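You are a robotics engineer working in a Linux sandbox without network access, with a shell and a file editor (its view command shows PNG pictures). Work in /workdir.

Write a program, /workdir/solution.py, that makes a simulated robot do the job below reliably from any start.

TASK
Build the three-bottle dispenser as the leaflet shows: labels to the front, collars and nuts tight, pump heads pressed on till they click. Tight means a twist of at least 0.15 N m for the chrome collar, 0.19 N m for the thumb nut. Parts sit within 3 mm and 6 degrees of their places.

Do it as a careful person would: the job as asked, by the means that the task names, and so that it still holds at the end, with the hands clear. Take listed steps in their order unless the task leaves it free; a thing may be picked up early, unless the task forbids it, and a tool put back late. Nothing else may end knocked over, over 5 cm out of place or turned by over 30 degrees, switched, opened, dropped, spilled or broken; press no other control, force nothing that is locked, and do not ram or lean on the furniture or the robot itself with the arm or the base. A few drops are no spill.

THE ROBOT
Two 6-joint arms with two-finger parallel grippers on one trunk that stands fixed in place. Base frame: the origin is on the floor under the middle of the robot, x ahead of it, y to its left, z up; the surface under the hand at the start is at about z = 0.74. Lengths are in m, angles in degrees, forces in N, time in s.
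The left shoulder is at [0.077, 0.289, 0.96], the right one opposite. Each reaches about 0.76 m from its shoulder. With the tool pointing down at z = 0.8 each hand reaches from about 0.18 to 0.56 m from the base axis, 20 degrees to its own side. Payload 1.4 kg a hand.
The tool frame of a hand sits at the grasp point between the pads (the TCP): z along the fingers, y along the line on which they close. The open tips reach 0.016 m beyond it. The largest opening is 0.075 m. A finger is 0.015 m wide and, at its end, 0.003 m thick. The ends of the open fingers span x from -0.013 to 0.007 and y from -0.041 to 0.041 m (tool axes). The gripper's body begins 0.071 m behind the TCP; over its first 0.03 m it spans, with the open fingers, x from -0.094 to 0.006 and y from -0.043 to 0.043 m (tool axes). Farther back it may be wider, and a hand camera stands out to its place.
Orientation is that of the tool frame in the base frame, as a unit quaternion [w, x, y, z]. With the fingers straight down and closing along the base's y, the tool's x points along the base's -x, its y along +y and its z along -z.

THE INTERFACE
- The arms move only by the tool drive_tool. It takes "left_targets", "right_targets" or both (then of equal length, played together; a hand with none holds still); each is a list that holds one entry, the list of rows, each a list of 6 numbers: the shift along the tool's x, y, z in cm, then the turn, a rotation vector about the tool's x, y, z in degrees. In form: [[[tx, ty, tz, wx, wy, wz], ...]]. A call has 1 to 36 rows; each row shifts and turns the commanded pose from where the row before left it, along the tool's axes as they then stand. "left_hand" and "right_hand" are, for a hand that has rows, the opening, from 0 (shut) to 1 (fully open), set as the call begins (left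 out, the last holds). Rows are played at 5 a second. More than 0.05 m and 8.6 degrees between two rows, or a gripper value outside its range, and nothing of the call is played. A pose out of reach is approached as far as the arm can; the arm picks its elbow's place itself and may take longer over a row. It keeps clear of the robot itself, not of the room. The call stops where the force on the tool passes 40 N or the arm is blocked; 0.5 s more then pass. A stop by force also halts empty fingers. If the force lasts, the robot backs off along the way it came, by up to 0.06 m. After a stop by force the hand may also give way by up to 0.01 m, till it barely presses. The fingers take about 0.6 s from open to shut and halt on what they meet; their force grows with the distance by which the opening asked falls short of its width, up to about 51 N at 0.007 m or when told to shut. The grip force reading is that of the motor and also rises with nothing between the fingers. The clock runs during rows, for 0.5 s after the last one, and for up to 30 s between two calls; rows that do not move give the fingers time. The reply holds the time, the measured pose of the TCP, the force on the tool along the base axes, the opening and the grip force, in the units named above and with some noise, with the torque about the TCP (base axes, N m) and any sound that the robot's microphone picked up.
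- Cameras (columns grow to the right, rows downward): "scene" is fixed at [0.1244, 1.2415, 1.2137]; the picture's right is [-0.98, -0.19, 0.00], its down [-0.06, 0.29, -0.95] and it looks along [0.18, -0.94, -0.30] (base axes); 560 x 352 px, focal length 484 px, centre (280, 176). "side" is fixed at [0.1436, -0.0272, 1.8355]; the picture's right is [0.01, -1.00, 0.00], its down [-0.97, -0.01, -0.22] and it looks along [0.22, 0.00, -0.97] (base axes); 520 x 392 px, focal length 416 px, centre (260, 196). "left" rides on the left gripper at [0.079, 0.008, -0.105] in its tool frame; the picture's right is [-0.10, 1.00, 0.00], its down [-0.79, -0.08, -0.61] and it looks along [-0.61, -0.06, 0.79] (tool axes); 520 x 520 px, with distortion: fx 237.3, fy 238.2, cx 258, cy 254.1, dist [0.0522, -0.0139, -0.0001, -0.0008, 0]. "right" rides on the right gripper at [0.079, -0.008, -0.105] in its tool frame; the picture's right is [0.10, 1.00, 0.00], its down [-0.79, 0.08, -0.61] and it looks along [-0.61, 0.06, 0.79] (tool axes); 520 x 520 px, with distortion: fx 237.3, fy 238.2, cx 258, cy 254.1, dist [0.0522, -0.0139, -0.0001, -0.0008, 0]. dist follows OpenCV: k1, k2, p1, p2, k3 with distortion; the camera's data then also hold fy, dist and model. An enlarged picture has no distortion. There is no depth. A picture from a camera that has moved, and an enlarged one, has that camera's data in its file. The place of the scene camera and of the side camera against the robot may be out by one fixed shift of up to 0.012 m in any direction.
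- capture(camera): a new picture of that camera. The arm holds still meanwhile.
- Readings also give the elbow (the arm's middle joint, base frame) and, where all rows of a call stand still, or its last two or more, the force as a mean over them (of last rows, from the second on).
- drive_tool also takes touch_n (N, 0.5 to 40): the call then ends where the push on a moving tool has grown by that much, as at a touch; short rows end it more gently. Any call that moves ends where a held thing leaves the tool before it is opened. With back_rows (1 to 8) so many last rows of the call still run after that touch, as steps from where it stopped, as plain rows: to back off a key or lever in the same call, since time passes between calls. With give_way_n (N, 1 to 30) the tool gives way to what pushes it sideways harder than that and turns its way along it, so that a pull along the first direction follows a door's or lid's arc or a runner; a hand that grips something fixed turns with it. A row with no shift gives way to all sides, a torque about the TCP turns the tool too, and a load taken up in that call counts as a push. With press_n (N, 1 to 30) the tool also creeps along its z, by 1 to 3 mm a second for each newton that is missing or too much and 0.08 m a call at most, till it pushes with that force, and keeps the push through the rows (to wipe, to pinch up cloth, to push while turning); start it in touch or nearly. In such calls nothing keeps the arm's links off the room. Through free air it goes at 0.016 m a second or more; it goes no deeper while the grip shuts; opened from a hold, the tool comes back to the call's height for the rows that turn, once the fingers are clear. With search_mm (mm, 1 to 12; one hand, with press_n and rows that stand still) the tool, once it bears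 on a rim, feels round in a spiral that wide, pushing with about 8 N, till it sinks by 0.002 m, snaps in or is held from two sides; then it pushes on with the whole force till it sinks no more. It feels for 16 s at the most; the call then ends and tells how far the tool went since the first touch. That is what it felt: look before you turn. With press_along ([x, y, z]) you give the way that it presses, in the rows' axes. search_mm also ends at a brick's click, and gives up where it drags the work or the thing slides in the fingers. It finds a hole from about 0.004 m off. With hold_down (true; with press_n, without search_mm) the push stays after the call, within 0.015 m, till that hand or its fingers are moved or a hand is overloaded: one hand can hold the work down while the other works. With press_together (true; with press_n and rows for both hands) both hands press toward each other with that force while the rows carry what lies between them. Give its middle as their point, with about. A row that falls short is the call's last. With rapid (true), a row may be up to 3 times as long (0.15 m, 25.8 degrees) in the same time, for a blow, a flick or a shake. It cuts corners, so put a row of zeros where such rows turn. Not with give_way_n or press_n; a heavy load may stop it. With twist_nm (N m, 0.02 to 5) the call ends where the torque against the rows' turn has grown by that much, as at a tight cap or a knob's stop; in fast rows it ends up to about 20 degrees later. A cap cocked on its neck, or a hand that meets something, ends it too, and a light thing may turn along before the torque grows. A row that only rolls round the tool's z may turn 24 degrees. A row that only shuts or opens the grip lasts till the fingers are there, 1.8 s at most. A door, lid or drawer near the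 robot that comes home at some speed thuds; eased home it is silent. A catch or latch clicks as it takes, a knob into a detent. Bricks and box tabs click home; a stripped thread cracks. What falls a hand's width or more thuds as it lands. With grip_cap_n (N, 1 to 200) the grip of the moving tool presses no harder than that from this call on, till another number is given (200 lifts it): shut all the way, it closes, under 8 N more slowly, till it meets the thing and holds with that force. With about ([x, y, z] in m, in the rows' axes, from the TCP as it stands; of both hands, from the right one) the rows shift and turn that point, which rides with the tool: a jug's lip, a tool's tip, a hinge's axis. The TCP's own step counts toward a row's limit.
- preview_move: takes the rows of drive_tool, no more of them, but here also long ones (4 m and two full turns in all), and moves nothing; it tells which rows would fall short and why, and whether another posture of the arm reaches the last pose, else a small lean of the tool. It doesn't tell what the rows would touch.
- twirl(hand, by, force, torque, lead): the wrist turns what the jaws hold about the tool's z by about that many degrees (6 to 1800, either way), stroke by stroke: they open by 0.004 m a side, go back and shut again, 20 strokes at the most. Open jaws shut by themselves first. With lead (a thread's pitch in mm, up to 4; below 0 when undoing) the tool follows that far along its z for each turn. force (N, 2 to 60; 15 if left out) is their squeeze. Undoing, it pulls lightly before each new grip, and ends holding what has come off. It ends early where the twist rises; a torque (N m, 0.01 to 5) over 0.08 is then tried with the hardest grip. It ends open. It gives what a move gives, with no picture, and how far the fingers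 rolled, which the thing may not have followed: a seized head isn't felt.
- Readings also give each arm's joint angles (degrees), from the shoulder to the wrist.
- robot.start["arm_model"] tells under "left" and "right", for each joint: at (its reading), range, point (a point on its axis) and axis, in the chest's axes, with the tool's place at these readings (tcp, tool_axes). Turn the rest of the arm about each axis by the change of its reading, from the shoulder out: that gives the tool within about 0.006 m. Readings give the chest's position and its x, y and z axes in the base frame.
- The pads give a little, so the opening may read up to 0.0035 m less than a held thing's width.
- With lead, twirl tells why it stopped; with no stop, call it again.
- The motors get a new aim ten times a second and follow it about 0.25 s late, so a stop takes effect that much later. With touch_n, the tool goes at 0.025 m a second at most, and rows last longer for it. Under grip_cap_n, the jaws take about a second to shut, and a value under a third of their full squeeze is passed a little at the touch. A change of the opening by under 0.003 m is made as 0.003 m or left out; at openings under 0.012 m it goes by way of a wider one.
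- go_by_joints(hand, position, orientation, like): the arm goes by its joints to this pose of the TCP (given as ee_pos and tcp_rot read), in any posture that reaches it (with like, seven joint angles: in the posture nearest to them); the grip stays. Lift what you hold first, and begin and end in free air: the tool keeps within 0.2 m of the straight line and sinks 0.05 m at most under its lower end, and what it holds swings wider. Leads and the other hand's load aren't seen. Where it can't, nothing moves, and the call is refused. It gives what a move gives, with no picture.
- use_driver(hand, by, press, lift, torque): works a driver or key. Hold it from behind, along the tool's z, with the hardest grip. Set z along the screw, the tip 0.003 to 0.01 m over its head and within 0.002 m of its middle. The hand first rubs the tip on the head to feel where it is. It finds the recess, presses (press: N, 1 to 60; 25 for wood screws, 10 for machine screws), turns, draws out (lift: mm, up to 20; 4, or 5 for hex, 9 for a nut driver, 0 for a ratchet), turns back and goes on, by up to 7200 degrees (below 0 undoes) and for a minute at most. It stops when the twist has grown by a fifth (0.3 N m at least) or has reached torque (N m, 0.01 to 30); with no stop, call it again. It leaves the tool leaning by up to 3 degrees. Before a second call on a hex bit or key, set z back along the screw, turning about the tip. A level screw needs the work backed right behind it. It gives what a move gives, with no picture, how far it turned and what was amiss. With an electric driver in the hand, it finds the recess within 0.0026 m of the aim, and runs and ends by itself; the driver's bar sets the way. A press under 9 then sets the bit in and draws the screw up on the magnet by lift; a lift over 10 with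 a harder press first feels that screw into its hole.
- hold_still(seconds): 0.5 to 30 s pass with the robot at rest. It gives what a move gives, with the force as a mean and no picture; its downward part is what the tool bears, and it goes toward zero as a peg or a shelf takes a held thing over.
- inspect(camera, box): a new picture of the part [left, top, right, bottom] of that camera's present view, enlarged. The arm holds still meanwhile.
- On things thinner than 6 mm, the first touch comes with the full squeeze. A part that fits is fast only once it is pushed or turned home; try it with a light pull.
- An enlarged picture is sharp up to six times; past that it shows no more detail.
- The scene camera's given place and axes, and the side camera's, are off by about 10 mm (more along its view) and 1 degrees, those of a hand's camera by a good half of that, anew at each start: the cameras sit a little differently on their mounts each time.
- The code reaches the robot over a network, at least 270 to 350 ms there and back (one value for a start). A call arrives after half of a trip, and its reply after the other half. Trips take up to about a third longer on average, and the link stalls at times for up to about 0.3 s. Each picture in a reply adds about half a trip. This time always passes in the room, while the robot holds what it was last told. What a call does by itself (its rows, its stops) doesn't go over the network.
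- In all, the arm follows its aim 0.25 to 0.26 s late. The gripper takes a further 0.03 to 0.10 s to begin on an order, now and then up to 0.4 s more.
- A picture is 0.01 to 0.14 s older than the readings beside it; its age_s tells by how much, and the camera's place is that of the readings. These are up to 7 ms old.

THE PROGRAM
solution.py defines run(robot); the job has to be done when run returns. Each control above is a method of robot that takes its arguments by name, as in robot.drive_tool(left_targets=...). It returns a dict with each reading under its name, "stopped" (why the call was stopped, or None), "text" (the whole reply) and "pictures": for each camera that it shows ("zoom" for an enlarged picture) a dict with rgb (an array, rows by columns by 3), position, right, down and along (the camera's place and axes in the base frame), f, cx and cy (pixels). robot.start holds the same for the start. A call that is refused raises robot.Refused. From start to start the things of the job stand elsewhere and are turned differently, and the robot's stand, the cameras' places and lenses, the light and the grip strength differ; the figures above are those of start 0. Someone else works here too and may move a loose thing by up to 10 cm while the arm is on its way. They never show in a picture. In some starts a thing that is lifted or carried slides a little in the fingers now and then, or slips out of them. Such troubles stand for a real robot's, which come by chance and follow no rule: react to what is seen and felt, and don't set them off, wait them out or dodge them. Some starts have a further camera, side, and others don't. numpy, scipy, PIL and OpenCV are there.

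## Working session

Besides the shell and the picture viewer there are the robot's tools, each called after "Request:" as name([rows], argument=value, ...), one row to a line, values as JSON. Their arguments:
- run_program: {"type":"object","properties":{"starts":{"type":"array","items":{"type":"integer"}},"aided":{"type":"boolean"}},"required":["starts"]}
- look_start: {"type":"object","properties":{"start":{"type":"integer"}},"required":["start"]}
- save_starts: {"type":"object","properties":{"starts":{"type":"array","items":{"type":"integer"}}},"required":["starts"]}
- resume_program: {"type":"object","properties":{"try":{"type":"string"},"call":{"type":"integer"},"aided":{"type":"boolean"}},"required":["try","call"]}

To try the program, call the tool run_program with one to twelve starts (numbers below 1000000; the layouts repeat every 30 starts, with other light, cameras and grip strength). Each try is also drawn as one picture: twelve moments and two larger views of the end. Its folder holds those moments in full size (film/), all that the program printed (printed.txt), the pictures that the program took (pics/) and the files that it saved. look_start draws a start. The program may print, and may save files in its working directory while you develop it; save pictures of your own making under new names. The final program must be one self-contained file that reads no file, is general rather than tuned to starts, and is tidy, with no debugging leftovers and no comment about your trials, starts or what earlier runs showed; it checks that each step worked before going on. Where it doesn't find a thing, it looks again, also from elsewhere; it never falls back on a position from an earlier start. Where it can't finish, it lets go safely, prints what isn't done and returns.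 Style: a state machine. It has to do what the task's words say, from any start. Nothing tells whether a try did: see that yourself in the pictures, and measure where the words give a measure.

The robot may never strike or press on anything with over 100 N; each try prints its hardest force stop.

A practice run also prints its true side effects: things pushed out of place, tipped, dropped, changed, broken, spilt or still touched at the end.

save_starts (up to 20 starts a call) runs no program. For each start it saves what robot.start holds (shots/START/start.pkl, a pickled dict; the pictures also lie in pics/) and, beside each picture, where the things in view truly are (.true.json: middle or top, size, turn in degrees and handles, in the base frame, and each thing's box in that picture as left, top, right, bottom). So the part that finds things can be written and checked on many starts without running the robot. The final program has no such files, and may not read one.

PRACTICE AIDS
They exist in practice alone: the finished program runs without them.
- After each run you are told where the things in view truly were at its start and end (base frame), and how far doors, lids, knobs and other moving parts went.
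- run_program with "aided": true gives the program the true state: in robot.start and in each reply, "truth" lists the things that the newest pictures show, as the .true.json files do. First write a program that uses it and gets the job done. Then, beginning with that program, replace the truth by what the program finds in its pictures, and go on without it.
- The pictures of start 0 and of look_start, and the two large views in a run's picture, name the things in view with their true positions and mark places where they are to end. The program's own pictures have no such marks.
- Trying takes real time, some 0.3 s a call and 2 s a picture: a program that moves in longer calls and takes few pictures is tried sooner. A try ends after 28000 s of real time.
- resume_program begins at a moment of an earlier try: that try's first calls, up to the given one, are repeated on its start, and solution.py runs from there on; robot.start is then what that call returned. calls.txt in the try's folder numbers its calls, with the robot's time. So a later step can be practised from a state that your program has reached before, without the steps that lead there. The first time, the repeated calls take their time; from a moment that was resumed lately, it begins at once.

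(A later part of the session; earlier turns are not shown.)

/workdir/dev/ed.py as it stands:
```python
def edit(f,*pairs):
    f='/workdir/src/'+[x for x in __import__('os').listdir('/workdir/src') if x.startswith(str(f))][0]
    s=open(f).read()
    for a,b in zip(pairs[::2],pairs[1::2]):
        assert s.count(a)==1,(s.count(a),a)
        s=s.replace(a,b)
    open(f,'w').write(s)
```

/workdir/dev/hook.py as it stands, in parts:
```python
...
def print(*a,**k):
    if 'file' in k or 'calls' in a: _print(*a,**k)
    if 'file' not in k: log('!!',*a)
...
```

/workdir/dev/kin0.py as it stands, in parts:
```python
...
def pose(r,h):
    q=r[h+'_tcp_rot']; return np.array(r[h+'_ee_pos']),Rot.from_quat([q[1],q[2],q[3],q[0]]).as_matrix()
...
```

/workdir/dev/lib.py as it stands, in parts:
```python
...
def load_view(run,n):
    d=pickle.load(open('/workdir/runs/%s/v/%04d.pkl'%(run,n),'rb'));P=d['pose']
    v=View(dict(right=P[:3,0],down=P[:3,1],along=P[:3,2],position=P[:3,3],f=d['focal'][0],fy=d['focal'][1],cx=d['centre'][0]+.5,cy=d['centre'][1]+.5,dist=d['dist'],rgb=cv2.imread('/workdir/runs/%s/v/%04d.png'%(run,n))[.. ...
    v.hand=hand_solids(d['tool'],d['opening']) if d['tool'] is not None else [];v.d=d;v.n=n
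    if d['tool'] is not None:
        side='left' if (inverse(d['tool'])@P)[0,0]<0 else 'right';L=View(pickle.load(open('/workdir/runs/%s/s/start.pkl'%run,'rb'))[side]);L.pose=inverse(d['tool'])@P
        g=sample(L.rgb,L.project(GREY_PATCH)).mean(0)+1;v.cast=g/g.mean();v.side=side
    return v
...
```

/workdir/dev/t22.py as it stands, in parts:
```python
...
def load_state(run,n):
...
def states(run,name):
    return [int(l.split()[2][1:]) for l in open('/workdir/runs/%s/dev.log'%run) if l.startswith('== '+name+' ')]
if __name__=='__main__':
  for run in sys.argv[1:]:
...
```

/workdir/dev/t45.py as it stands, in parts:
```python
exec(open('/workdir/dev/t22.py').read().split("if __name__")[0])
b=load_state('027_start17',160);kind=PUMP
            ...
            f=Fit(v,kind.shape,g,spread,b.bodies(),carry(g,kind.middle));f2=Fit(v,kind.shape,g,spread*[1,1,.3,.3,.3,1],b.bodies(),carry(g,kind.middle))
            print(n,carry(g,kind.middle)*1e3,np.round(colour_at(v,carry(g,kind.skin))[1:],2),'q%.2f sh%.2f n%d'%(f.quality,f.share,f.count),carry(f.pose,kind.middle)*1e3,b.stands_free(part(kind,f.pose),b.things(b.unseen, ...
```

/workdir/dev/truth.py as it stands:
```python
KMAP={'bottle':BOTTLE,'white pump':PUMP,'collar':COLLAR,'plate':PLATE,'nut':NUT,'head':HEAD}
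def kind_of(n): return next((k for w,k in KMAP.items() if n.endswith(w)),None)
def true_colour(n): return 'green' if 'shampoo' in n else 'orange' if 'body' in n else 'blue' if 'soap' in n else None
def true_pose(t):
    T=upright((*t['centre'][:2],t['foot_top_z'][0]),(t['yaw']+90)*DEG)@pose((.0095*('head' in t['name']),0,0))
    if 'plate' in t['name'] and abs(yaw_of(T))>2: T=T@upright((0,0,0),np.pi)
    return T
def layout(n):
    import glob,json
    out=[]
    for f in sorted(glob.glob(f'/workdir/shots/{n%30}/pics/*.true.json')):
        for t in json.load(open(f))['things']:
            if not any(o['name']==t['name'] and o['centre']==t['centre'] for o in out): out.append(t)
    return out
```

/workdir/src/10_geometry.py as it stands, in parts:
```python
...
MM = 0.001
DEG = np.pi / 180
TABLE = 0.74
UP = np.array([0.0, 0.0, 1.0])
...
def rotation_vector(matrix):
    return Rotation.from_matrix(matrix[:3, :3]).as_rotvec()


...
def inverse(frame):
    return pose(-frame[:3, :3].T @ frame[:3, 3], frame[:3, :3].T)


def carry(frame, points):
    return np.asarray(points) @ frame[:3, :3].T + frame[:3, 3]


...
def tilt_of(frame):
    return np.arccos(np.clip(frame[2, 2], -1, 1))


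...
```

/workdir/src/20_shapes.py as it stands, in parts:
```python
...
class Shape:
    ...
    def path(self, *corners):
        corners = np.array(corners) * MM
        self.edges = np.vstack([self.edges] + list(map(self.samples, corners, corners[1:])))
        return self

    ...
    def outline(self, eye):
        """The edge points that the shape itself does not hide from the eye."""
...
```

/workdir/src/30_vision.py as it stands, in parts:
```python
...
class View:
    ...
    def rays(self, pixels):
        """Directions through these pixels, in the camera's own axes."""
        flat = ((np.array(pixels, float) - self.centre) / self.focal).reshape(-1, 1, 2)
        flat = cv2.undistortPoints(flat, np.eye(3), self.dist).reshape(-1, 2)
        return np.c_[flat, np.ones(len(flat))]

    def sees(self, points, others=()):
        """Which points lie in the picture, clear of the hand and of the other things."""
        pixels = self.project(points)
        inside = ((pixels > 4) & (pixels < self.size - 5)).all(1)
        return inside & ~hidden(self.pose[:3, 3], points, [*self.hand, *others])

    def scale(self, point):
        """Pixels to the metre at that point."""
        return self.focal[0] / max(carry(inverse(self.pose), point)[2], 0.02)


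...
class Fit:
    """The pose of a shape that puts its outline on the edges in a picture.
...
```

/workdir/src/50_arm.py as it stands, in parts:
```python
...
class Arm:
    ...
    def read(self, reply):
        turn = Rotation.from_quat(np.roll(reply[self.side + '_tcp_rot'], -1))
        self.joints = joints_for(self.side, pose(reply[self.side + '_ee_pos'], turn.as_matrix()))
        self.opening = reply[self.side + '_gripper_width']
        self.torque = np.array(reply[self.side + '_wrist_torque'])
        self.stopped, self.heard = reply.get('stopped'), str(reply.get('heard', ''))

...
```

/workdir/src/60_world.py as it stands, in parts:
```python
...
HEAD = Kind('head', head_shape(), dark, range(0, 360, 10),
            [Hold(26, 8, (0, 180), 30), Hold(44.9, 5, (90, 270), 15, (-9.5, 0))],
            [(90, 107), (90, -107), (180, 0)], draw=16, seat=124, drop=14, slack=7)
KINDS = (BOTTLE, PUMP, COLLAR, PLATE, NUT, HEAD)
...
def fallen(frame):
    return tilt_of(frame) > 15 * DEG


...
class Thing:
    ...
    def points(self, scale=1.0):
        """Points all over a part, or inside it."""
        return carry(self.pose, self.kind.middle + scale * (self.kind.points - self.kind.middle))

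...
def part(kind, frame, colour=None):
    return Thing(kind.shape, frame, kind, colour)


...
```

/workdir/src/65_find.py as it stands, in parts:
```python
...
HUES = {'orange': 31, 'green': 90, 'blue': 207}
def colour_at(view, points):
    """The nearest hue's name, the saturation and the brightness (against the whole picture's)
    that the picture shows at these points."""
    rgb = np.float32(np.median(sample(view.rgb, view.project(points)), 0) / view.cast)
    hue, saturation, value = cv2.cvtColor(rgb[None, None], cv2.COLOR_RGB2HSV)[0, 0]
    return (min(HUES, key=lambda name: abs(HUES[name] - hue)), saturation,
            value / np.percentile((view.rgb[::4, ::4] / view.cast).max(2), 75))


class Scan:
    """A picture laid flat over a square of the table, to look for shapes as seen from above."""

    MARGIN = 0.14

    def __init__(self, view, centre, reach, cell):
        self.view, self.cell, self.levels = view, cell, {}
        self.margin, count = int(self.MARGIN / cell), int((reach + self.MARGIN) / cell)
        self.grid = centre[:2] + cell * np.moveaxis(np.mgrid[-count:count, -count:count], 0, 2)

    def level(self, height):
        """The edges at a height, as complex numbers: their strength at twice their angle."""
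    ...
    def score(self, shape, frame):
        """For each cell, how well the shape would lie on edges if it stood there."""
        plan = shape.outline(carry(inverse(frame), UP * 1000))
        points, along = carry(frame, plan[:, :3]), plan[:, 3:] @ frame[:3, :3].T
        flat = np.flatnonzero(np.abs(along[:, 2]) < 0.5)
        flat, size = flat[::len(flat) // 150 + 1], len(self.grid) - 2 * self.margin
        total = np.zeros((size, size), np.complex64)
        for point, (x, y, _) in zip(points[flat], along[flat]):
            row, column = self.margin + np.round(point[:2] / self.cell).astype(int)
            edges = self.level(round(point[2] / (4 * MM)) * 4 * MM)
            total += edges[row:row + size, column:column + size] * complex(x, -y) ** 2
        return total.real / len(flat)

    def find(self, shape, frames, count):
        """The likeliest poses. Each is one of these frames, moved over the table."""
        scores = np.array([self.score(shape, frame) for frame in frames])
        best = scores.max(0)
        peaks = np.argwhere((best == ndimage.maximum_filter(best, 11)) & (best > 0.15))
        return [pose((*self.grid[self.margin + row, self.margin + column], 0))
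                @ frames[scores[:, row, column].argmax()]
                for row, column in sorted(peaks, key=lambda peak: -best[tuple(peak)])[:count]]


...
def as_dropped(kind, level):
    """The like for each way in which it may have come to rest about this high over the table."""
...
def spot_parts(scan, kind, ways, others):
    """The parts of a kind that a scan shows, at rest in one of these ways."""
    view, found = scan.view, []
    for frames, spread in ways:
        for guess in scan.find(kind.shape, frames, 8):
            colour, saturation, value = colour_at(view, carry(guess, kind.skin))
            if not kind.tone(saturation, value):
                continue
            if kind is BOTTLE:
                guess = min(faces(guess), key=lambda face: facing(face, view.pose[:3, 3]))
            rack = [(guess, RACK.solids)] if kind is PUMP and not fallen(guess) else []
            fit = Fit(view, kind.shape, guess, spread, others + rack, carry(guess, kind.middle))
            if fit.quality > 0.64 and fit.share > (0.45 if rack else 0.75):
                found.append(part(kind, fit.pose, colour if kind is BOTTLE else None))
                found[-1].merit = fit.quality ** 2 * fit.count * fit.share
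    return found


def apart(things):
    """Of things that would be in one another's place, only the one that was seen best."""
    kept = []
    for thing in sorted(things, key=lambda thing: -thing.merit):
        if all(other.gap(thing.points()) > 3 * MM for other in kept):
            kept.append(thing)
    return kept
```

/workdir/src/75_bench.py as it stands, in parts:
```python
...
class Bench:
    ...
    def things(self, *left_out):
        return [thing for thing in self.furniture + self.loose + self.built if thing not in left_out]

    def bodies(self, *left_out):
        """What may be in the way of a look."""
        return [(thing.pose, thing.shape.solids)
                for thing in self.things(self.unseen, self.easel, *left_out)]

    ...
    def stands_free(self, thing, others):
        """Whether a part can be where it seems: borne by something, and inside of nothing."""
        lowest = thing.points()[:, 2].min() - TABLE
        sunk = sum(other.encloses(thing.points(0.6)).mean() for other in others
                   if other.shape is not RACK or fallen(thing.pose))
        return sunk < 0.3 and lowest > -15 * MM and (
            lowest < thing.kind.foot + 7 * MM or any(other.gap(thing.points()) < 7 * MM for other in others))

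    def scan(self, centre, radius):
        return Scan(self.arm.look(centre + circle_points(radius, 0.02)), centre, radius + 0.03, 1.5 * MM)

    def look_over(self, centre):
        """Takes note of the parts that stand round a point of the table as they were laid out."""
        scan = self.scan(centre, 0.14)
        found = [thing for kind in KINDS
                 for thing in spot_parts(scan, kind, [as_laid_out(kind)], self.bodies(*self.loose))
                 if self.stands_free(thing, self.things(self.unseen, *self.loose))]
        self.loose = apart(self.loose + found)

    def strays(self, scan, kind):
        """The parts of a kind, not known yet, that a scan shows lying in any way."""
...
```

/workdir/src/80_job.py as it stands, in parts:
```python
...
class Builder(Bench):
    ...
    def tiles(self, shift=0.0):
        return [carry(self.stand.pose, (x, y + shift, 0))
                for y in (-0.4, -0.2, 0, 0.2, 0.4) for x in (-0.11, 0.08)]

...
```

View /tmp/m.png

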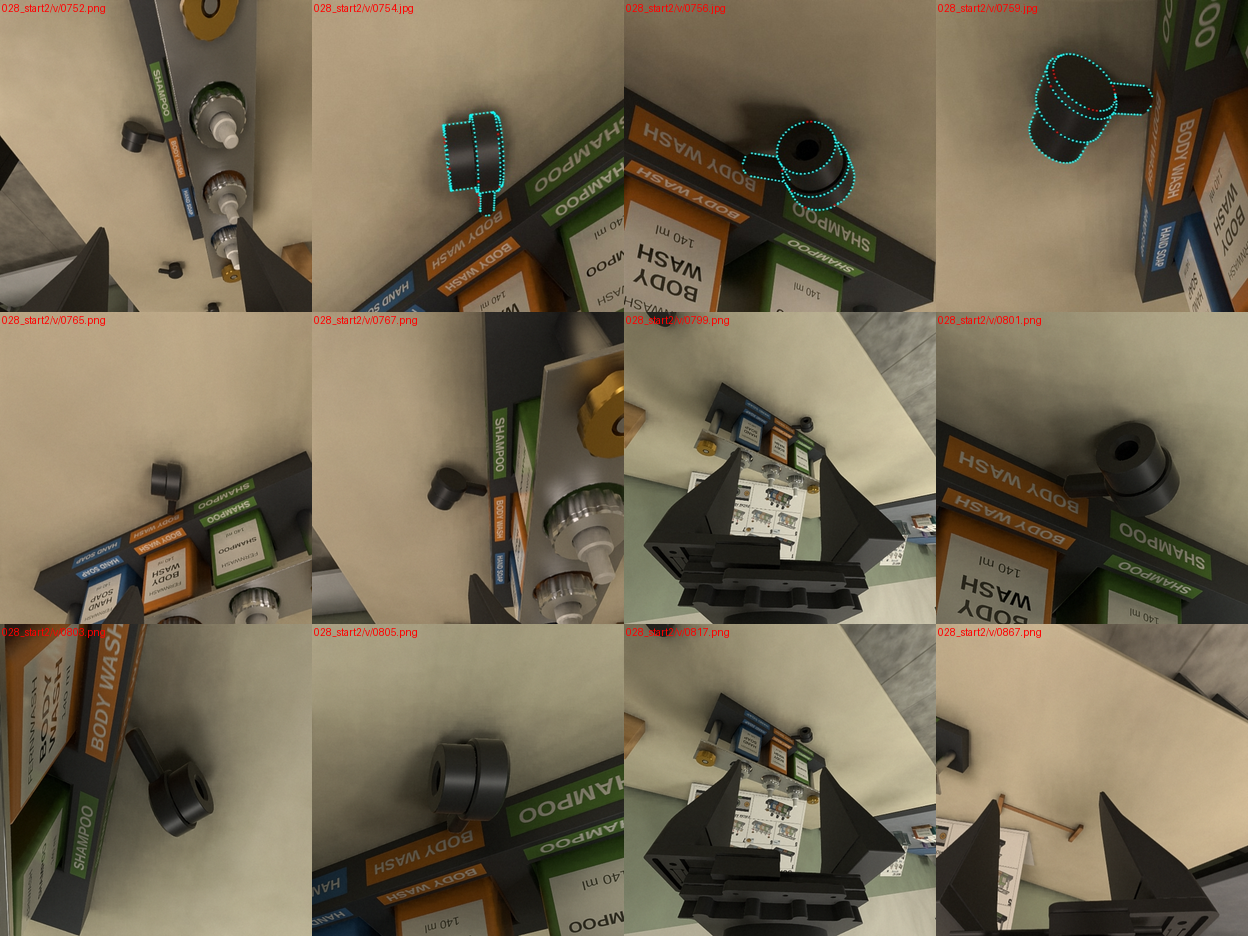

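```bash
cd /workdir && cat dev/lib.py; cat > dev/t46.py <<'E'
exec(open('/workdir/dev/t22.py').read().split("if __name__")[0])
run='028_start2';b0=load_state(run,759);b=load_state(run,763);kind=HEAD
print([(t.kind.name,(t.pose[:3,3]/MM).round(),round(tilt_of(t.pose)/DEG)) for t in b0.loose])
true=[t for t in b0.loose if fallen(t.pose)][0];c=carry(true.pose,kind.middle);print(c)
for n in (750,752,765,767,799,801,803,805):
    v=load_view(run,n);scan=Scan(v,np.r_[c[:2],TABLE],.12,1.5*MM)
    f=Fit(v,kind.shape,true.pose,np.repeat([2*MM,2*DEG],3),b.bodies(),c);print(n,'true: q%.2f sh%.2f'%(f.quality,f.share),np.round(colour_at(v,carry(f.pose,kind.skin))[1:],2),b.stands_free(part(kind,f.pose),b.things(b.unseen,b.easel)))
    for frames,spread in as_dropped(kind,.003)[:2]:
        for i,g in enumerate(scan.find(kind.shape,frames,40)):
            if np.linalg.norm(carry(g,kind.middle)-c)<.015:
                f=Fit(v,kind.shape,g,spread,b.bodies(),carry(g,kind.middle))
                print('   rank',i,(carry(g,kind.middle)*1e3).round(),'turn%.0f'%(np.linalg.norm(rotation_vector(inverse(g)@true.pose))/DEG),np.round(colour_at(v,carry(g,kind.skin))[1:],2),'q%.2f sh%.2f n%d'%(f.quality,f.share,f.count))
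E
python3 dev/t46.py
```

```text
import glob,pickle,sys,json
for _f in sorted(glob.glob('/workdir/src/*.py')): exec(compile(open(_f).read(),_f,'exec'))
np.set_printoptions(precision=2,suppress=True,linewidth=170)
def overlay(v,fits=(),sc=1,pts=None):
    im=cv2.resize(v.rgb,None,fx=sc,fy=sc,interpolation=cv2.INTER_CUBIC)
    def dot(u,c):
        if abs(u).max()<5000: cv2.circle(im,tuple(np.round(((u+.5)*sc-.5)*16).astype(int)),16,c,-1,cv2.LINE_AA,4)
    for f in fits:
        if f.quality>0:
            for u,m in zip(v.project(carry(f.pose,f.local)),f.matched): dot(u,(0,255,255) if m else (255,0,0))
    if pts is not None:
        for u in v.project(pts): dot(u,(255,0,255))
    return im
def save(f,ims,cols):
    h=max(i.shape[0] for i in ims);w=max(i.shape[1] for i in ims);M=np.zeros((h*((len(ims)+cols-1)//cols),w*cols,3),np.uint8)
    for k,i in enumerate(ims): M[k//cols*h:k//cols*h+i.shape[0],k%cols*w:k%cols*w+i.shape[1]]=i
    cv2.imwrite(f,M[...,::-1])
def load_view(run,n):
    d=pickle.load(open('/workdir/runs/%s/v/%04d.pkl'%(run,n),'rb'));P=d['pose']
    v=View(dict(right=P[:3,0],down=P[:3,1],along=P[:3,2],position=P[:3,3],f=d['focal'][0],fy=d['focal'][1],cx=d['centre'][0]+.5,cy=d['centre'][1]+.5,dist=d['dist'],rgb=cv2.imread('/workdir/runs/%s/v/%04d.png'%(run,n))[...,::-1]))
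    v.hand=hand_solids(d['tool'],d['opening']) if d['tool'] is not None else [];v.d=d;v.n=n
    if d['tool'] is not None:
        side='left' if (inverse(d['tool'])@P)[0,0]<0 else 'right';L=View(pickle.load(open('/workdir/runs/%s/s/start.pkl'%run,'rb'))[side]);L.pose=inverse(d['tool'])@P
        g=sample(L.rgb,L.project(GREY_PATCH)).mean(0)+1;v.cast=g/g.mean();v.side=side
    return v
exec(open('/workdir/dev/truth.py').read())
[('head', array([ 483., -324.,  740.]), 0), ('head', array([ 431., -144.,  740.]), 0)]Traceback (most recent call last):
  File "/workdir/dev/t46.py", line 4, in <module>
    true=[t for t in b0.loose if fallen(t.pose)][0];c=carry(true.pose,kind.middle);print(c)
         ~~~~~~~~~~~~~~~~~~~~~~~~~~~~~~~~~~~~~~~^^^
IndexError: list index out of range
```

```bash
cd /workdir && sed -i 's/^true=\[t for.*\]\[0\];c=/true=part(HEAD,load_view(run,759).d["fits"][-1]["pose"]);c=/' dev/t46.py && python3 dev/t46.py; awk '/v808 found/{p=1} /v836/{p=0} p' runs/028_start2/dev.log | grep -E 'head q|found' | cut -c1-170
```

```text
[('head', array([ 483., -324.,  740.]), 0), ('head', array([ 431., -144.,  740.]), 0)]
[0.45 0.09 0.75]
750 true: q0.90 sh1.00 [0.07 0.24] True
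752 true: q0.93 sh1.00 [0.14 0.25] True
   rank 9 [449.  95. 753.] turn5 [0.23 0.26] q0.93 sh1.00 n178
   rank 10 [452.  92. 753.] turn151 [0.22 0.28] q0.34 sh0.82 n55
765 true: q0.89 sh1.00 [0.03 0.25] True
   rank 18 [446.  95. 753.] turn5 [0.05 0.24] q0.88 sh1.00 n155
   rank 30 [459.  93. 753.] turn153 [0.57 0.39] q0.40 sh0.75 n55
767 true: q0.90 sh1.00 [0.25 0.2 ] True
   rank 20 [450.  98. 753.] turn7 [0.23 0.21] q0.90 sh1.00 n174
   rank 24 [462.  93. 753.] turn49 [0.37 0.52] q0.46 sh0.61 n53
   rank 20 [440.  98. 753.] turn162 [0.07 0.27] q0.41 sh1.00 n73
   rank 28 [452. 102. 753.] turn175 [0.02 0.22] q0.46 sh1.00 n79
799 true: q0.90 sh1.00 [0.06 0.21] True
   rank 22 [446.  89. 753.] turn7 [0.19 0.2 ] q0.91 sh1.00 n162
   rank 33 [462.  93. 753.] turn43 [0.33 0.27] q0.51 sh0.84 n79
   rank 38 [443. 102. 753.] turn89 [0.13 0.39] q0.53 sh1.00 n89
   rank 33 [449.  92. 753.] turn176 [0.17 0.22] q0.57 sh1.00 n108
801 true: q0.97 sh1.00 [0.04 0.21] True
   rank 11 [443.  81. 753.] turn167 [0.2  0.51] q0.36 sh1.00 n70
   rank 12 [443. 105. 753.] turn71 [0.04 0.5 ] q0.46 sh1.00 n73
   rank 13 [440.  86. 753.] turn169 [0.2  0.32] q0.39 sh1.00 n75
803 true: q0.92 sh1.00 [0.08 0.15] True
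   rank 10 [453.  80. 753.] turn175 [0.18 0.53] q0.37 sh0.88 n62
   rank 21 [450. 105. 753.] turn89 [0.13 0.29] q0.39 sh1.00 n71
   rank 18 [449.  80. 753.] turn178 [0.15 0.63] q0.48 sh1.00 n94
805 true: q0.96 sh1.00 [0.1  0.25] True
   rank 25 [449.  90. 753.] turn179 [0.25 0.33] q0.51 sh1.00 n96
  v808 found [('head', '', 57, [432.0, -155.0], 166), ('head', '', 56, [432.0, -150.0], 0)]
  v810 head q0.88 n162 sh1.00 d [-0.5 -0.2 -0.1  0.   0.   0. ] at [ -82.6 -214.2   -0.6] tilt0.0 yaw-35.8 vs truth [-6.7 18.3 -0.6] yaw 1 (tilt 0)
  v812 head q0.95 n187 sh1.00 d [-1.8  0.1  0.5  0.   0.  -0.2] at [ -84.4 -214.1   -0. ] tilt0.0 yaw-36.0 vs truth [-8.5 18.4 -0. ] yaw 1 (tilt 0)
  v815 head q0.86 n159 sh1.00 d [ 2.  -0.2 -0.9  0.   0.   0.2] at [ -82.3 -214.3   -1. ] tilt0.0 yaw-35.7 vs truth [-6.5 18.2 -1. ] yaw 1 (tilt 0)
  v810 head q0.43 n73 sh1.00 d [-5.7  2.6 -2.1 -0.7 -2.5  0.6] at [ -87.5 -221.7   37.5] tilt165.8 yaw-17.6 
  v812 head q0.29 n44 sh1.00 d [-1.4  1.3 -2.  -0.4 -1.5  1.8] at [ -83.  -223.    37.4] tilt166.0 yaw-8.0 
  v815 head q0.08 n13 sh1.00 d [ 1.9 -1.6  2.4  0.5  0.1  0.7] at [ -79.5 -226.1   41.5] tilt165.6 yaw5.6 
  v817 found [('head', '', 96, [441.0, 99.0], 0), ('head', '', 85, [439.0, 96.0], 0), ('head', '', 92, [440.0, 99.0], 0), ('head', '', 75, [439.0, 97.0], 0)]
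  v821 found [('head', '', 63, [463.0, 68.0], 84)]
  v819 head q0.44 n89 sh1.00 d [-0.  -1.4  1.1  0.   0.  -2.2] at [-69.4  27.9   1.9] tilt0.0 yaw132.7 
  v821 head q0.38 n74 sh1.00 d [ 3.  -3.2 -1.6  0.   0.  -0. ] at [-66.4  26.1  -0.8] tilt0.0 yaw134.8 
  v823 head q0.47 n91 sh1.00 d [ 0.2  0.4 -0.8  0.   0.  -0.4] at [-69.1  29.7   0.1] tilt0.0 yaw134.4 
  v819 head q0.00 n0 sh0.00 d [0. 0. 0. 0. 0. 0.] at [-48.   -2.7  94.6] tilt84.0 yaw-108.1 
  v821 head q0.70 n129 sh1.00 d [-0.   0.1  0.1 -0.5  0.1 -0.1] at [-48.1  -2.6  94.8] tilt84.0 yaw-108.7 
  v823 head q0.00 n0 sh0.00 d [0. 0. 0. 0. 0. 0.] at [-48.   -2.7  94.6] tilt84.0 yaw-108.1 
  v826 found [('head', '', 36, [432.0, -154.0], 167)]
  v828 head q0.92 n169 sh1.00 d [-0.4 -0.2  0.   0.   0.  -0.1] at [ -82.7 -214.5   -0.9] tilt0.0 yaw-35.8 vs truth [-6.9 18.  -0.9] yaw 1 (tilt 0)
  v830 head q0.96 n182 sh1.00 d [-1.6  0.2  0.5  0.   0.  -0.2] at [ -84.4 -214.2   -0.4] tilt0.0 yaw-36.0 vs truth [-8.5 18.3 -0.4] yaw 1 (tilt 0)
  v833 head q0.91 n167 sh1.00 d [ 2.1 -0.5 -0.4  0.   0.   0.3] at [ -82.3 -214.7   -0.8] tilt0.0 yaw-35.7 vs truth [-6.4 17.8 -0.8] yaw 1 (tilt 0)
  v828 head q0.43 n75 sh1.00 d [-6.7  0.4 -2.8 -1.1 -3.7  0.3] at [ -88.8 -223.5   35.6] tilt166.1 yaw177.8 
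  v830 head q0.24 n41 sh0.97 d [ 1.2  2.4  1.  -1.2 -0.5  0.2] at [ -80.2 -221.5   39.7] tilt167.8 yaw-158.5 
  v833 head q0.07 n8 sh0.72 d [-1.4  2.4 -2.4 -0.9 -0.2  0. ] at [ -82.8 -221.5   36.4] tilt167.7 yaw-155.1 
```

```bash
cd /workdir && for f in runs/02*/dev.log; do awk -v f=$f '/^==/{s=$0} /left the tool/{print substr(f,6,11), s, $0}' $f; done | sed -E 's/F \[.*w[0-9.]+ f[0-9]+//; s/real[0-9]+//' | cut -c1-170; grep -c 'slide:' runs/02*/dev.log | grep -v ':0'; grep -h 'not where it was' runs/02*/dev.log | sort | uniq -c
```

```text
021_start5/ == lift @498 1361s  nut -116  #499 1363s r n6 [ -5.9   0.2 -24.1]   in row 6: the held thing left the tool  
021_start5/ == bring @661 1805s  head -62  #662 1808s r n36 [-44.2 204.1 -24.3]   in row 5: the held thing left the tool  
022_start10 == bring @444 1046s  plate 0  #445 1051s l n19 [  7.5 -86.   -3. ]   in row 19: the held thing left the tool {'heard': 'thud'} 
022_start11 == bring @504 1155s  plate 0  #505 1161s l n26 [305.8 113.7  48.8]   in row 24: the held thing left the tool  
022_start12 == bring @348 839s  head 62  #349 842s r n34 [-261.5  366.3   33.6]   in row 5: the held thing left the tool  
022_start6/ == bring @106 264s  bottle 0  #107 268s l n36 [-282.1 -309.5   57. ]   in row 10: the held thing left the tool {'heard': 'thud'} 
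022_start6/ == bring @130 333s  bottle -62  #131 336s l n27 [-301.7  110.    71.8]   in row 6: the held thing left the tool {'heard': 'thud'} 
022_start6/ == bring @149 390s  pump 62  #150 395s r n26 [-194.8  268.8   35.5]   in row 15: the held thing left the tool {'heard': 'thud'} 
022_start8/ == bring @112 265s  bottle 0  #113 268s l n36 [ 118.3 -314.2 -126.6]   in row 6: the held thing left the tool  
023_start12 == bring @445 1075s  nut 116  #446 1078s l n31 [ 28.3  66.9 -97.9]   in row 7: the held thing left the tool  
023_start14 == lift @78 203s  bottle 62  #79 204s l n5 [ -2.7  -0.9 -19.6]   in row 5: the held thing left the tool  
023_start14 == lift @219 494s  pump -62  #220 496s r n12 [-35.    1.8 -71.5]   in row 9: the held thing left the tool  
023_start8/ == bring @211 455s  pump -62  #212 459s r n26 [ 47.4 256.1 -50. ]   in row 12: the held thing left the tool  
025_start2/ == bring @134 289s  bottle -62  #135 291s l n27 [ -12.5 -181.2   -8.6]   in row 5: the held thing left the tool  
025_start2/ == bring @253 541s  collar 62  #254 544s r n25 [ 54.2 280.  -11.5]   in row 8: the held thing left the tool  
028_start15 == screw @745 1936s  nut -116  #746 1942s r n27 [ 0.6 10.2  2.4] grip=32 twist=0.2 open=0  in row 19: the held thing left the tool  
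028_start2/ == bring @232 487s  collar 62  #233 493s r n25 [ 53.4 279.7  -9.7]   in row 20: the held thing left the tool  
028_start2/ == bring @434 1043s  plate 0  #435 1046s l n9 [ 16.1   3.6 -15.3]   in row 5: the held thing left the tool  
028_start2/ == bring @483 1165s  nut 116  #484 1168s l n29 [  78.7  356.2 -203.6]   in row 5: the held thing left the tool  
028_start2/ == bring @605 1538s  nut -116  #606 1541s r n23 [-101.8  268.4  -59.6]   in row 5: the held thing left the tool  
028_start2/ == bring @741 1921s  head 62  #742 1926s l n21 [ -76.3  201.1 -111. ]   in row 13: the held thing left the tool {'heard': 'thud'} 
runs/025_start2/dev.log:1
runs/025_start6/dev.log:1
runs/027_start3/dev.log:2
runs/028_start17/dev.log:2
runs/028_start3/dev.log:2
     52 !! align: the stand is not where it was
      2 !! approach: the collar is not where it was
      6 !! approach: the head is not where it was
      1 !! approach: the nut is not where it was
      1 !! approach: the plate is not where it was
```

```bash
cd /workdir && cat > dev/t47.py <<'E'
# stray detection on all saved views of past searches: RUN...
exec(open('/workdir/dev/t22.py').read().split("if __name__")[0])
import os
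tot=np.zeros(4)
for run in sys.argv[1:]:
    ch=states(run,'choose');first=ch[0]
    for s in states(run,'search'):
        if s<=first: continue
        e=min([c for c in ch if c>s],default=None)
        if e is None: continue
        try: b,a=load_state(run,s),load_state(run,e)
        except Exception as x: print(run,s,x);continue
        kind=b.job.kind
        new=[t for t in a.loose if t.kind is kind and all(np.linalg.norm(t.pose[:3,3]-o.pose[:3,3])>.008 for o in b.loose)]
        if run=='028_start2' and s>740: new=[part(HEAD,load_view(run,759).d['fits'][-1]['pose'])]
        if not new: print(run,s,kind.name,'nothing');continue
        T=new[0].pose;c=carry(T,kind.middle);out=''
        for n in [n for n in range(s+1,min(e,s+62)+1) if os.path.exists('/workdir/runs/%s/v/%04d.pkl'%(run,n))]:
            v=load_view(run,n);eye=v.pose[:3,3];d=v.pose[:3,:3]@v.rays([v.size/2])[0];m=eye+d*(TABLE+.01-eye[2])/d[2]
            if v.sees(new[0].points(),b.bodies()).mean()<.9: continue
            wide=v.size[0]/v.scale(c);reach=.2 if wide>.38 else .12 if wide>np.linalg.norm(np.ptp(kind.points,axis=0))*2.6 else .02
            if np.abs(m-c)[:2].max()>reach-.003: continue
            t0=time.time();r=apart(b.strays(Scan(v,m,reach,1.5*MM),kind))
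            near=[i for i,t in enumerate(r) if np.linalg.norm(carry(t.pose,kind.middle)-c)<.015]
            good=near and r[near[0]].pose[:3,2]@T[:3,2]>.9
            out+=' %d%s:%s/%d'%(n,{.2:'W',.12:'M',.02:'c'}[reach],(str(near[0])+('' if good else '~')) if near else '-',len(r));tot+=[1,bool(near) and near[0]<2,bool(good),time.time()-t0]
        print(run,s,kind.name,'tilt%.0f'%(tilt_of(T)/DEG),out,flush=True)
print(tot)
E
export OMP_NUM_THREADS=1; (python3 dev/t47.py 028_start2 028_start15 025_start2 > /tmp/a.txt &  python3 dev/t47.py 027_start3 027_start9 027_start15 027_start17 > /tmp/b.txt; wait); cat /tmp/a.txt /tmp/b.txt
```

```text
028_start2 238 collar tilt0  240M:0/1 242c:0/1 244c:0/1 247c:0/1
028_start2 439 plate tilt1 
028_start2 488 nut tilt0  491M:0/1 493c:0/1 495c:0/1 498M:0/1
028_start2 610 nut tilt0  612M:0/1 614c:0/1 616c:0/1 619c:0/1
028_start2 703 nut nothing
028_start2 748 head tilt90  750M:-/0 752M:-/2 754c:-/0 756c:-/0
028_start2 763 head tilt90  765M:-/0 767M:-/3 783W:-/0 785W:-/0 790W:-/1 792W:-/0 794W:-/0 796W:-/0 799W:0~/1 801c:-/0 803c:-/0 805c:-/0 808W:-/1 817W:0~/1 819c:-/0 821c:-/2 823c:-/0
028_start15 248 collar tilt0  285c:0/1 287c:0/1 290c:0/1
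028_start15 627 nut nothing
028_start15 752 nut nothing
025_start2 139 bottle tilt0  141W:0/1
025_start2 259 collar tilt0  262W:1/2 271c:0/1 273c:0/1 276M:0/1
025_start2 362 plate nothing
025_start2 374 plate nothing
025_start2 386 plate nothing
025_start2 398 plate nothing
025_start2 410 plate nothing
025_start2 422 plate nothing
025_start2 434 plate nothing
025_start2 446 plate nothing
025_start2 458 plate nothing
025_start2 470 plate tilt0  472W:0/1
[ 42.    23.    21.   172.25]
027_start3 157 bottle tilt0  160W:0/1
027_start3 192 bottle tilt0  195W:0/1
027_start3 227 bottle tilt0  230W:0/1
027_start3 262 bottle tilt0  265W:0/1
027_start3 297 bottle tilt0  300W:0/1
027_start3 332 bottle tilt0  335W:0/1
027_start3 367 bottle tilt0  370W:0/1
027_start3 402 bottle tilt0  405W:0/1
027_start3 437 bottle tilt0  440W:0/1
027_start3 472 bottle tilt0  475W:0/1
027_start3 507 bottle tilt0  510W:0/1
027_start3 542 bottle tilt0  545W:0/1
027_start3 577 bottle tilt0  580W:0/1
027_start3 612 bottle tilt0  615W:0/1
027_start3 647 bottle tilt0  650W:0/1
027_start3 682 bottle tilt0  685W:0/1
027_start3 717 bottle tilt0  720W:0/1
027_start3 752 bottle tilt0  755W:0/1
027_start3 787 bottle tilt0  790W:0/1
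027_start3 822 bottle tilt0  825W:0/1
027_start3 857 bottle tilt0  860W:0/1
027_start3 892 bottle tilt0  895W:0/1
027_start3 927 bottle tilt0  930W:0/1
027_start3 962 bottle tilt0  965W:0/1
027_start3 1008 pump nothing
027_start3 1046 pump nothing
027_start3 1059 pump nothing
027_start3 1072 pump nothing
027_start3 1085 pump nothing
027_start3 1098 pump nothing
027_start3 1111 pump nothing
027_start3 1124 pump nothing
027_start3 1137 pump nothing
027_start3 1150 pump nothing
027_start3 1163 pump nothing
027_start9 165 pump tilt78  168W:0/1 170c:0/1
027_start9 218 pump tilt83  220W:0/1
027_start9 272 pump tilt83  287W:0/1 289c:0/1
027_start15 123 bottle tilt0 
027_start15 154 bottle tilt0 
027_start15 185 bottle tilt0 
027_start15 216 bottle tilt0 
027_start15 247 bottle tilt0 
027_start15 278 bottle tilt0 
027_start15 309 bottle tilt0 
027_start15 340 bottle tilt0 
027_start15 371 bottle tilt0 
027_start15 402 bottle tilt0 
027_start15 433 bottle tilt0 
027_start15 464 bottle tilt0 
027_start15 495 bottle tilt0 
027_start15 526 bottle tilt0 
027_start15 557 bottle tilt0 
027_start15 634 bottle tilt0  637W:0/1
027_start15 663 bottle tilt0  666W:0/1
027_start15 692 bottle tilt0  695W:0/1
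027_start15 722 bottle tilt0  725W:0/1
027_start15 751 bottle tilt0  754W:0/1
027_start15 780 bottle tilt0  783W:0/1
027_start15 809 bottle tilt0  812W:0/1
027_start15 838 bottle tilt0  841W:0/1
027_start15 867 bottle tilt0  870W:0/1
027_start15 907 pump nothing
027_start15 947 pump nothing
027_start15 960 pump tilt0  962W:-/0
027_start17 160 pump nothing
027_start17 237 pump nothing
027_start17 331 pump tilt76 
027_start17 451 pump tilt84  454W:0/1 460c:0/1
027_start17 477 pump tilt83  481c:0/1
027_start17 531 pump tilt84  533W:0/1 550W:-/0 552M:0/1
[45.   43.   43.   85.93]
```

```bash
cd /workdir && python3 - <<'E'
exec(open('/workdir/dev/ed.py').read())
edit(65,
'''    """A picture laid flat over a square of the table, to look for shapes as seen from above."""''',
'''    """A picture laid flat over a square of the table, to look for shapes all over it."""''',
'''        self.view, self.cell, self.levels = view, cell, {}
''','''        self.view, self.cell, self.levels = view, cell, {}
        self.eye = view.pose[:3, 3] - (*centre[:2], 0) if reach < 0.13 else UP * 1000
''',
'''        plan = shape.outline(carry(inverse(frame), UP * 1000))
        points, along = carry(frame, plan[:, :3]), plan[:, 3:] @ frame[:3, :3].T
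        flat = np.flatnonzero(np.abs(along[:, 2]) < 0.5)
        flat, size = flat[::len(flat) // 150 + 1], len(self.grid) - 2 * self.margin
        total = np.zeros((size, size), np.complex64)
        for point, (x, y, _) in zip(points[flat], along[flat]):
            row, column = self.margin + np.round(point[:2] / self.cell).astype(int)
            edges = self.level(round(point[2] / (4 * MM)) * 4 * MM)
            total += edges[row:row + size, column:column + size] * complex(x, -y) ** 2
        return total.real / len(flat)
''','''        plan = shape.outline(carry(inverse(frame), self.eye))
        points, along = carry(frame, plan[:, :3]), plan[:, 3:] @ frame[:3, :3].T
        sight = self.eye - points
        along = (along - sight * along[:, 2:] / sight[:, 2:]) @ (1, -1j, 0)
        flat = np.flatnonzero(np.abs(along) > 0.5)
        flat, size = flat[::len(flat) // 150 + 1], len(self.grid) - 2 * self.margin
        total = np.zeros((size, size), np.complex64)
        for point, way in zip(points[flat], along[flat]):
            row, column = self.margin + np.round(point[:2] / self.cell).astype(int)
            edges = self.level(round(point[2] / (4 * MM)) * 4 * MM)
            total += edges[row:row + size, column:column + size] * complex(way / abs(way)) ** 2
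        return total.real / len(flat)
''',
'''    def find(self, shape, frames, count):
        """The likeliest poses. Each is one of these frames, moved over the table."""''',
'''    def find(self, shape, frames, count):
        """The likeliest poses, in order. Each is one of these frames, moved over the table."""''',
'''        for guess in scan.find(kind.shape, frames, 8):
            colour, saturation, value = colour_at(view, carry(guess, kind.skin))
            if not kind.tone(saturation, value):
                continue
''','''        for guess in itertools.islice(filter(likely, scan.find(kind.shape, frames, 80)), 8):
            colour = colour_at(view, carry(guess, kind.skin))[0]
''',
'''    view, found = scan.view, []
''','''    view, found = scan.view, []

    def likely(guess):
        skin = carry(guess, kind.skin)
        return kind.tone(*colour_at(view, skin)[1:]) and view.sees(skin, others).mean() > 0.6

''',
'''    return (min(HUES, key=lambda name: abs(HUES[name] - hue)), saturation,
            value / np.percentile((view.rgb[::4, ::4] / view.cast).max(2), 75))''',
'''    return (min(HUES, key=lambda name: abs(HUES[name] - hue)), saturation,
            value / np.percentile((view.rgb[::8, ::8] / view.cast).max(2), 75))''')
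E
sed -i "s/        kind=b.job.kind$/        kind=b.job.kind\n        if kind is BOTTLE and run[:3]=='027' and s>200: continue/; s/if not new: print(run,s,kind.name,'nothing');continue/if not new: continue/" dev/t47.py
export OMP_NUM_THREADS=1; (python3 dev/t47.py 028_start2 028_start15 > /tmp/a.txt &  python3 dev/t47.py 025_start2 027_start3 027_start9 027_start15 027_start17 > /tmp/b.txt; wait); cat /tmp/a.txt /tmp/b.txt
```

```text
028_start2 238 collar tilt0  240M:0/1 242c:0/1 244c:0/1 247c:0/1
028_start2 439 plate tilt1 
028_start2 488 nut tilt0  491M:0/1 493c:0/1 495c:0/1 498M:0/1
028_start2 610 nut tilt0  612M:0/1 614c:0/1 616c:0/1 619c:0/1
028_start2 748 head tilt90  750M:0/1 752M:0/1 754c:0/1 756c:0/1
028_start2 763 head tilt90  765M:0/1 767M:0/1 783W:0/1 785W:-/0 790W:0/1 792W:-/0 794W:0/1 796W:-/0 799W:0~/1 801c:0/1 803c:0/1 805c:0/1 808W:-/1 817W:0~/1 819c:0/1 821c:0/1 823c:0/1
028_start15 248 collar tilt0  285c:0/1 287c:0/1 290c:0/1
[ 36.    32.    30.   124.13]
025_start2 139 bottle tilt0  141W:0/1
025_start2 259 collar tilt0  262W:2/4 271c:0/1 273c:0/1 276M:0/1
025_start2 470 plate tilt0  472W:0/1
027_start3 157 bottle tilt0  160W:0/1
027_start3 192 bottle tilt0  195W:0/1
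027_start9 165 pump tilt78  168W:0/1 170c:0/1
027_start9 218 pump tilt83  220W:0/1
027_start9 272 pump tilt83  287W:0/1 289c:0/1
027_start15 123 bottle tilt0 
027_start15 154 bottle tilt0 
027_start15 185 bottle tilt0 
027_start15 960 pump tilt0  962W:-/0
027_start17 331 pump tilt76 
027_start17 451 pump tilt84  454W:-/0 460c:0/1
027_start17 477 pump tilt83  481c:0/1
027_start17 531 pump tilt84  533W:0/1 550W:0/2 552M:0/1
[20.   17.   18.   58.38]
```

```bash
cd /workdir && cat > dev/t48.py <<'E'
# the survey on saved views
exec(open('/workdir/dev/t22.py').read().split("if __name__")[0])
import os,collections
for run in sys.argv[1:]:
    s=states(run,'survey')[0];e=states(run,'search')[0];b=load_state(run,s);t0=time.time();hits=0
    ns=[n for n in range(s+1,e+1) if os.path.exists('/workdir/runs/%s/v/%04d.pkl'%(run,n))]
    for n,c in zip(ns,b.tiles()):
        v=load_view(run,n);b.scan=lambda centre,radius:Scan(v,centre,radius+.03,1.5*MM);b.look_over(c)
    cnt=collections.Counter(t.kind.name for t in b.loose)
    print(run,len(ns),[cnt[k.name] for k in KINDS],[int(min([t.merit for t in b.loose if t.kind is k],default=0)) for k in KINDS],'%.0fs'%(time.time()-t0),flush=True)
E
export OMP_NUM_THREADS=1; A="025_start1 025_start2 025_start6 025_start16 027_start3 027_start9"; B="027_start15 027_start17 028_start2 028_start3 028_start15 028_start17"
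(python3 dev/t48.py $A > /tmp/a.txt & python3 dev/t48.py $B > /tmp/b.txt; wait); cat /tmp/a.txt /tmp/b.txt
sed -i 's/ if reach < 0.13 else UP \* 1000//' src/65_find.py
(python3 dev/t48.py $A > /tmp/a.txt & python3 dev/t48.py $B > /tmp/b.txt; wait); cat /tmp/a.txt /tmp/b.txt
(python3 dev/t47.py 028_start2  > /tmp/a.txt &  python3 dev/t47.py 025_start2 027_start3 027_start9 027_start15 027_start17 > /tmp/b.txt; wait); cat /tmp/a.txt /tmp/b.txt | grep -E 'W|\['
```

```text
025_start1 10 [3, 3, 3, 1, 2, 3] [87, 53, 53, 139, 44, 83] 19s
025_start2 10 [3, 3, 3, 1, 2, 3] [81, 59, 39, 135, 55, 107] 19s
025_start6 10 [3, 3, 3, 1, 2, 3] [70, 62, 29, 105, 33, 94] 18s
025_start16 10 [3, 3, 3, 1, 2, 3] [92, 61, 43, 100, 56, 88] 18s
027_start3 10 [3, 3, 3, 1, 2, 3] [88, 50, 48, 137, 49, 104] 18s
027_start9 10 [3, 3, 3, 1, 2, 3] [95, 60, 48, 134, 51, 107] 17s
027_start15 10 [3, 3, 3, 1, 2, 3] [98, 66, 59, 135, 58, 121] 20s
027_start17 10 [3, 3, 3, 1, 2, 3] [106, 56, 67, 121, 53, 110] 20s
028_start2 10 [3, 3, 3, 1, 2, 3] [79, 65, 37, 128, 51, 104] 20s
028_start3 10 [3, 3, 3, 1, 2, 3] [79, 54, 36, 127, 48, 99] 19s
028_start15 10 [3, 3, 3, 1, 2, 3] [104, 67, 58, 144, 54, 114] 19s
028_start17 10 [3, 3, 3, 1, 2, 3] [107, 58, 59, 141, 60, 109] 18s
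025_start1 10 [3, 3, 3, 1, 2, 3] [87, 53, 53, 139, 44, 83] 20s
025_start2 10 [3, 3, 3, 1, 2, 3] [81, 59, 39, 135, 53, 107] 23s
025_start6 10 [3, 3, 3, 1, 2, 3] [70, 62, 29, 105, 33, 94] 21s
025_start16 10 [3, 3, 3, 1, 2, 3] [92, 61, 43, 100, 56, 88] 20s
027_start3 10 [3, 3, 3, 1, 2, 3] [88, 50, 48, 137, 53, 103] 20s
027_start9 10 [3, 3, 3, 1, 2, 3] [97, 60, 48, 134, 51, 107] 20s
027_start15 10 [3, 3, 3, 1, 2, 3] [99, 66, 59, 135, 58, 123] 21s
027_start17 10 [3, 3, 3, 1, 2, 3] [106, 54, 67, 121, 53, 110] 21s
028_start2 10 [3, 3, 3, 1, 2, 3] [89, 65, 37, 128, 51, 104] 22s
028_start3 10 [3, 3, 3, 1, 2, 3] [79, 54, 36, 127, 46, 99] 20s
028_start15 10 [3, 3, 3, 1, 2, 3] [104, 67, 58, 144, 54, 117] 21s
028_start17 10 [3, 3, 3, 1, 2, 3] [107, 58, 59, 141, 57, 109] 20s
028_start2 763 head tilt90  765M:0/1 767M:0/1 783W:0/1 785W:0/1 790W:0/1 792W:0/1 794W:0/1 796W:0/1 799W:0/1 801c:0/1 803c:0/1 805c:0/1 808W:0/1 817W:0/1 819c:0/1 821c:0/1 823c:0/1
[33.  33.  33.  54.3]
025_start2 139 bottle tilt0  141W:0/1
025_start2 259 collar tilt0  262W:1/2 271c:0/1 273c:0/1 276M:0/1
025_start2 470 plate tilt0  472W:0/1
027_start3 157 bottle tilt0  160W:0/1
027_start3 192 bottle tilt0  195W:0/1
027_start9 165 pump tilt78  168W:0/1 170c:0/1
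027_start9 218 pump tilt83  220W:0/1
027_start9 272 pump tilt83  287W:0/1 289c:0/1
027_start15 960 pump tilt0  962W:-/0
027_start17 451 pump tilt84  454W:0/1 460c:0/1
027_start17 531 pump tilt84  533W:0/1 550W:-/0 552M:0/1
[20.   18.   18.   49.28]
```

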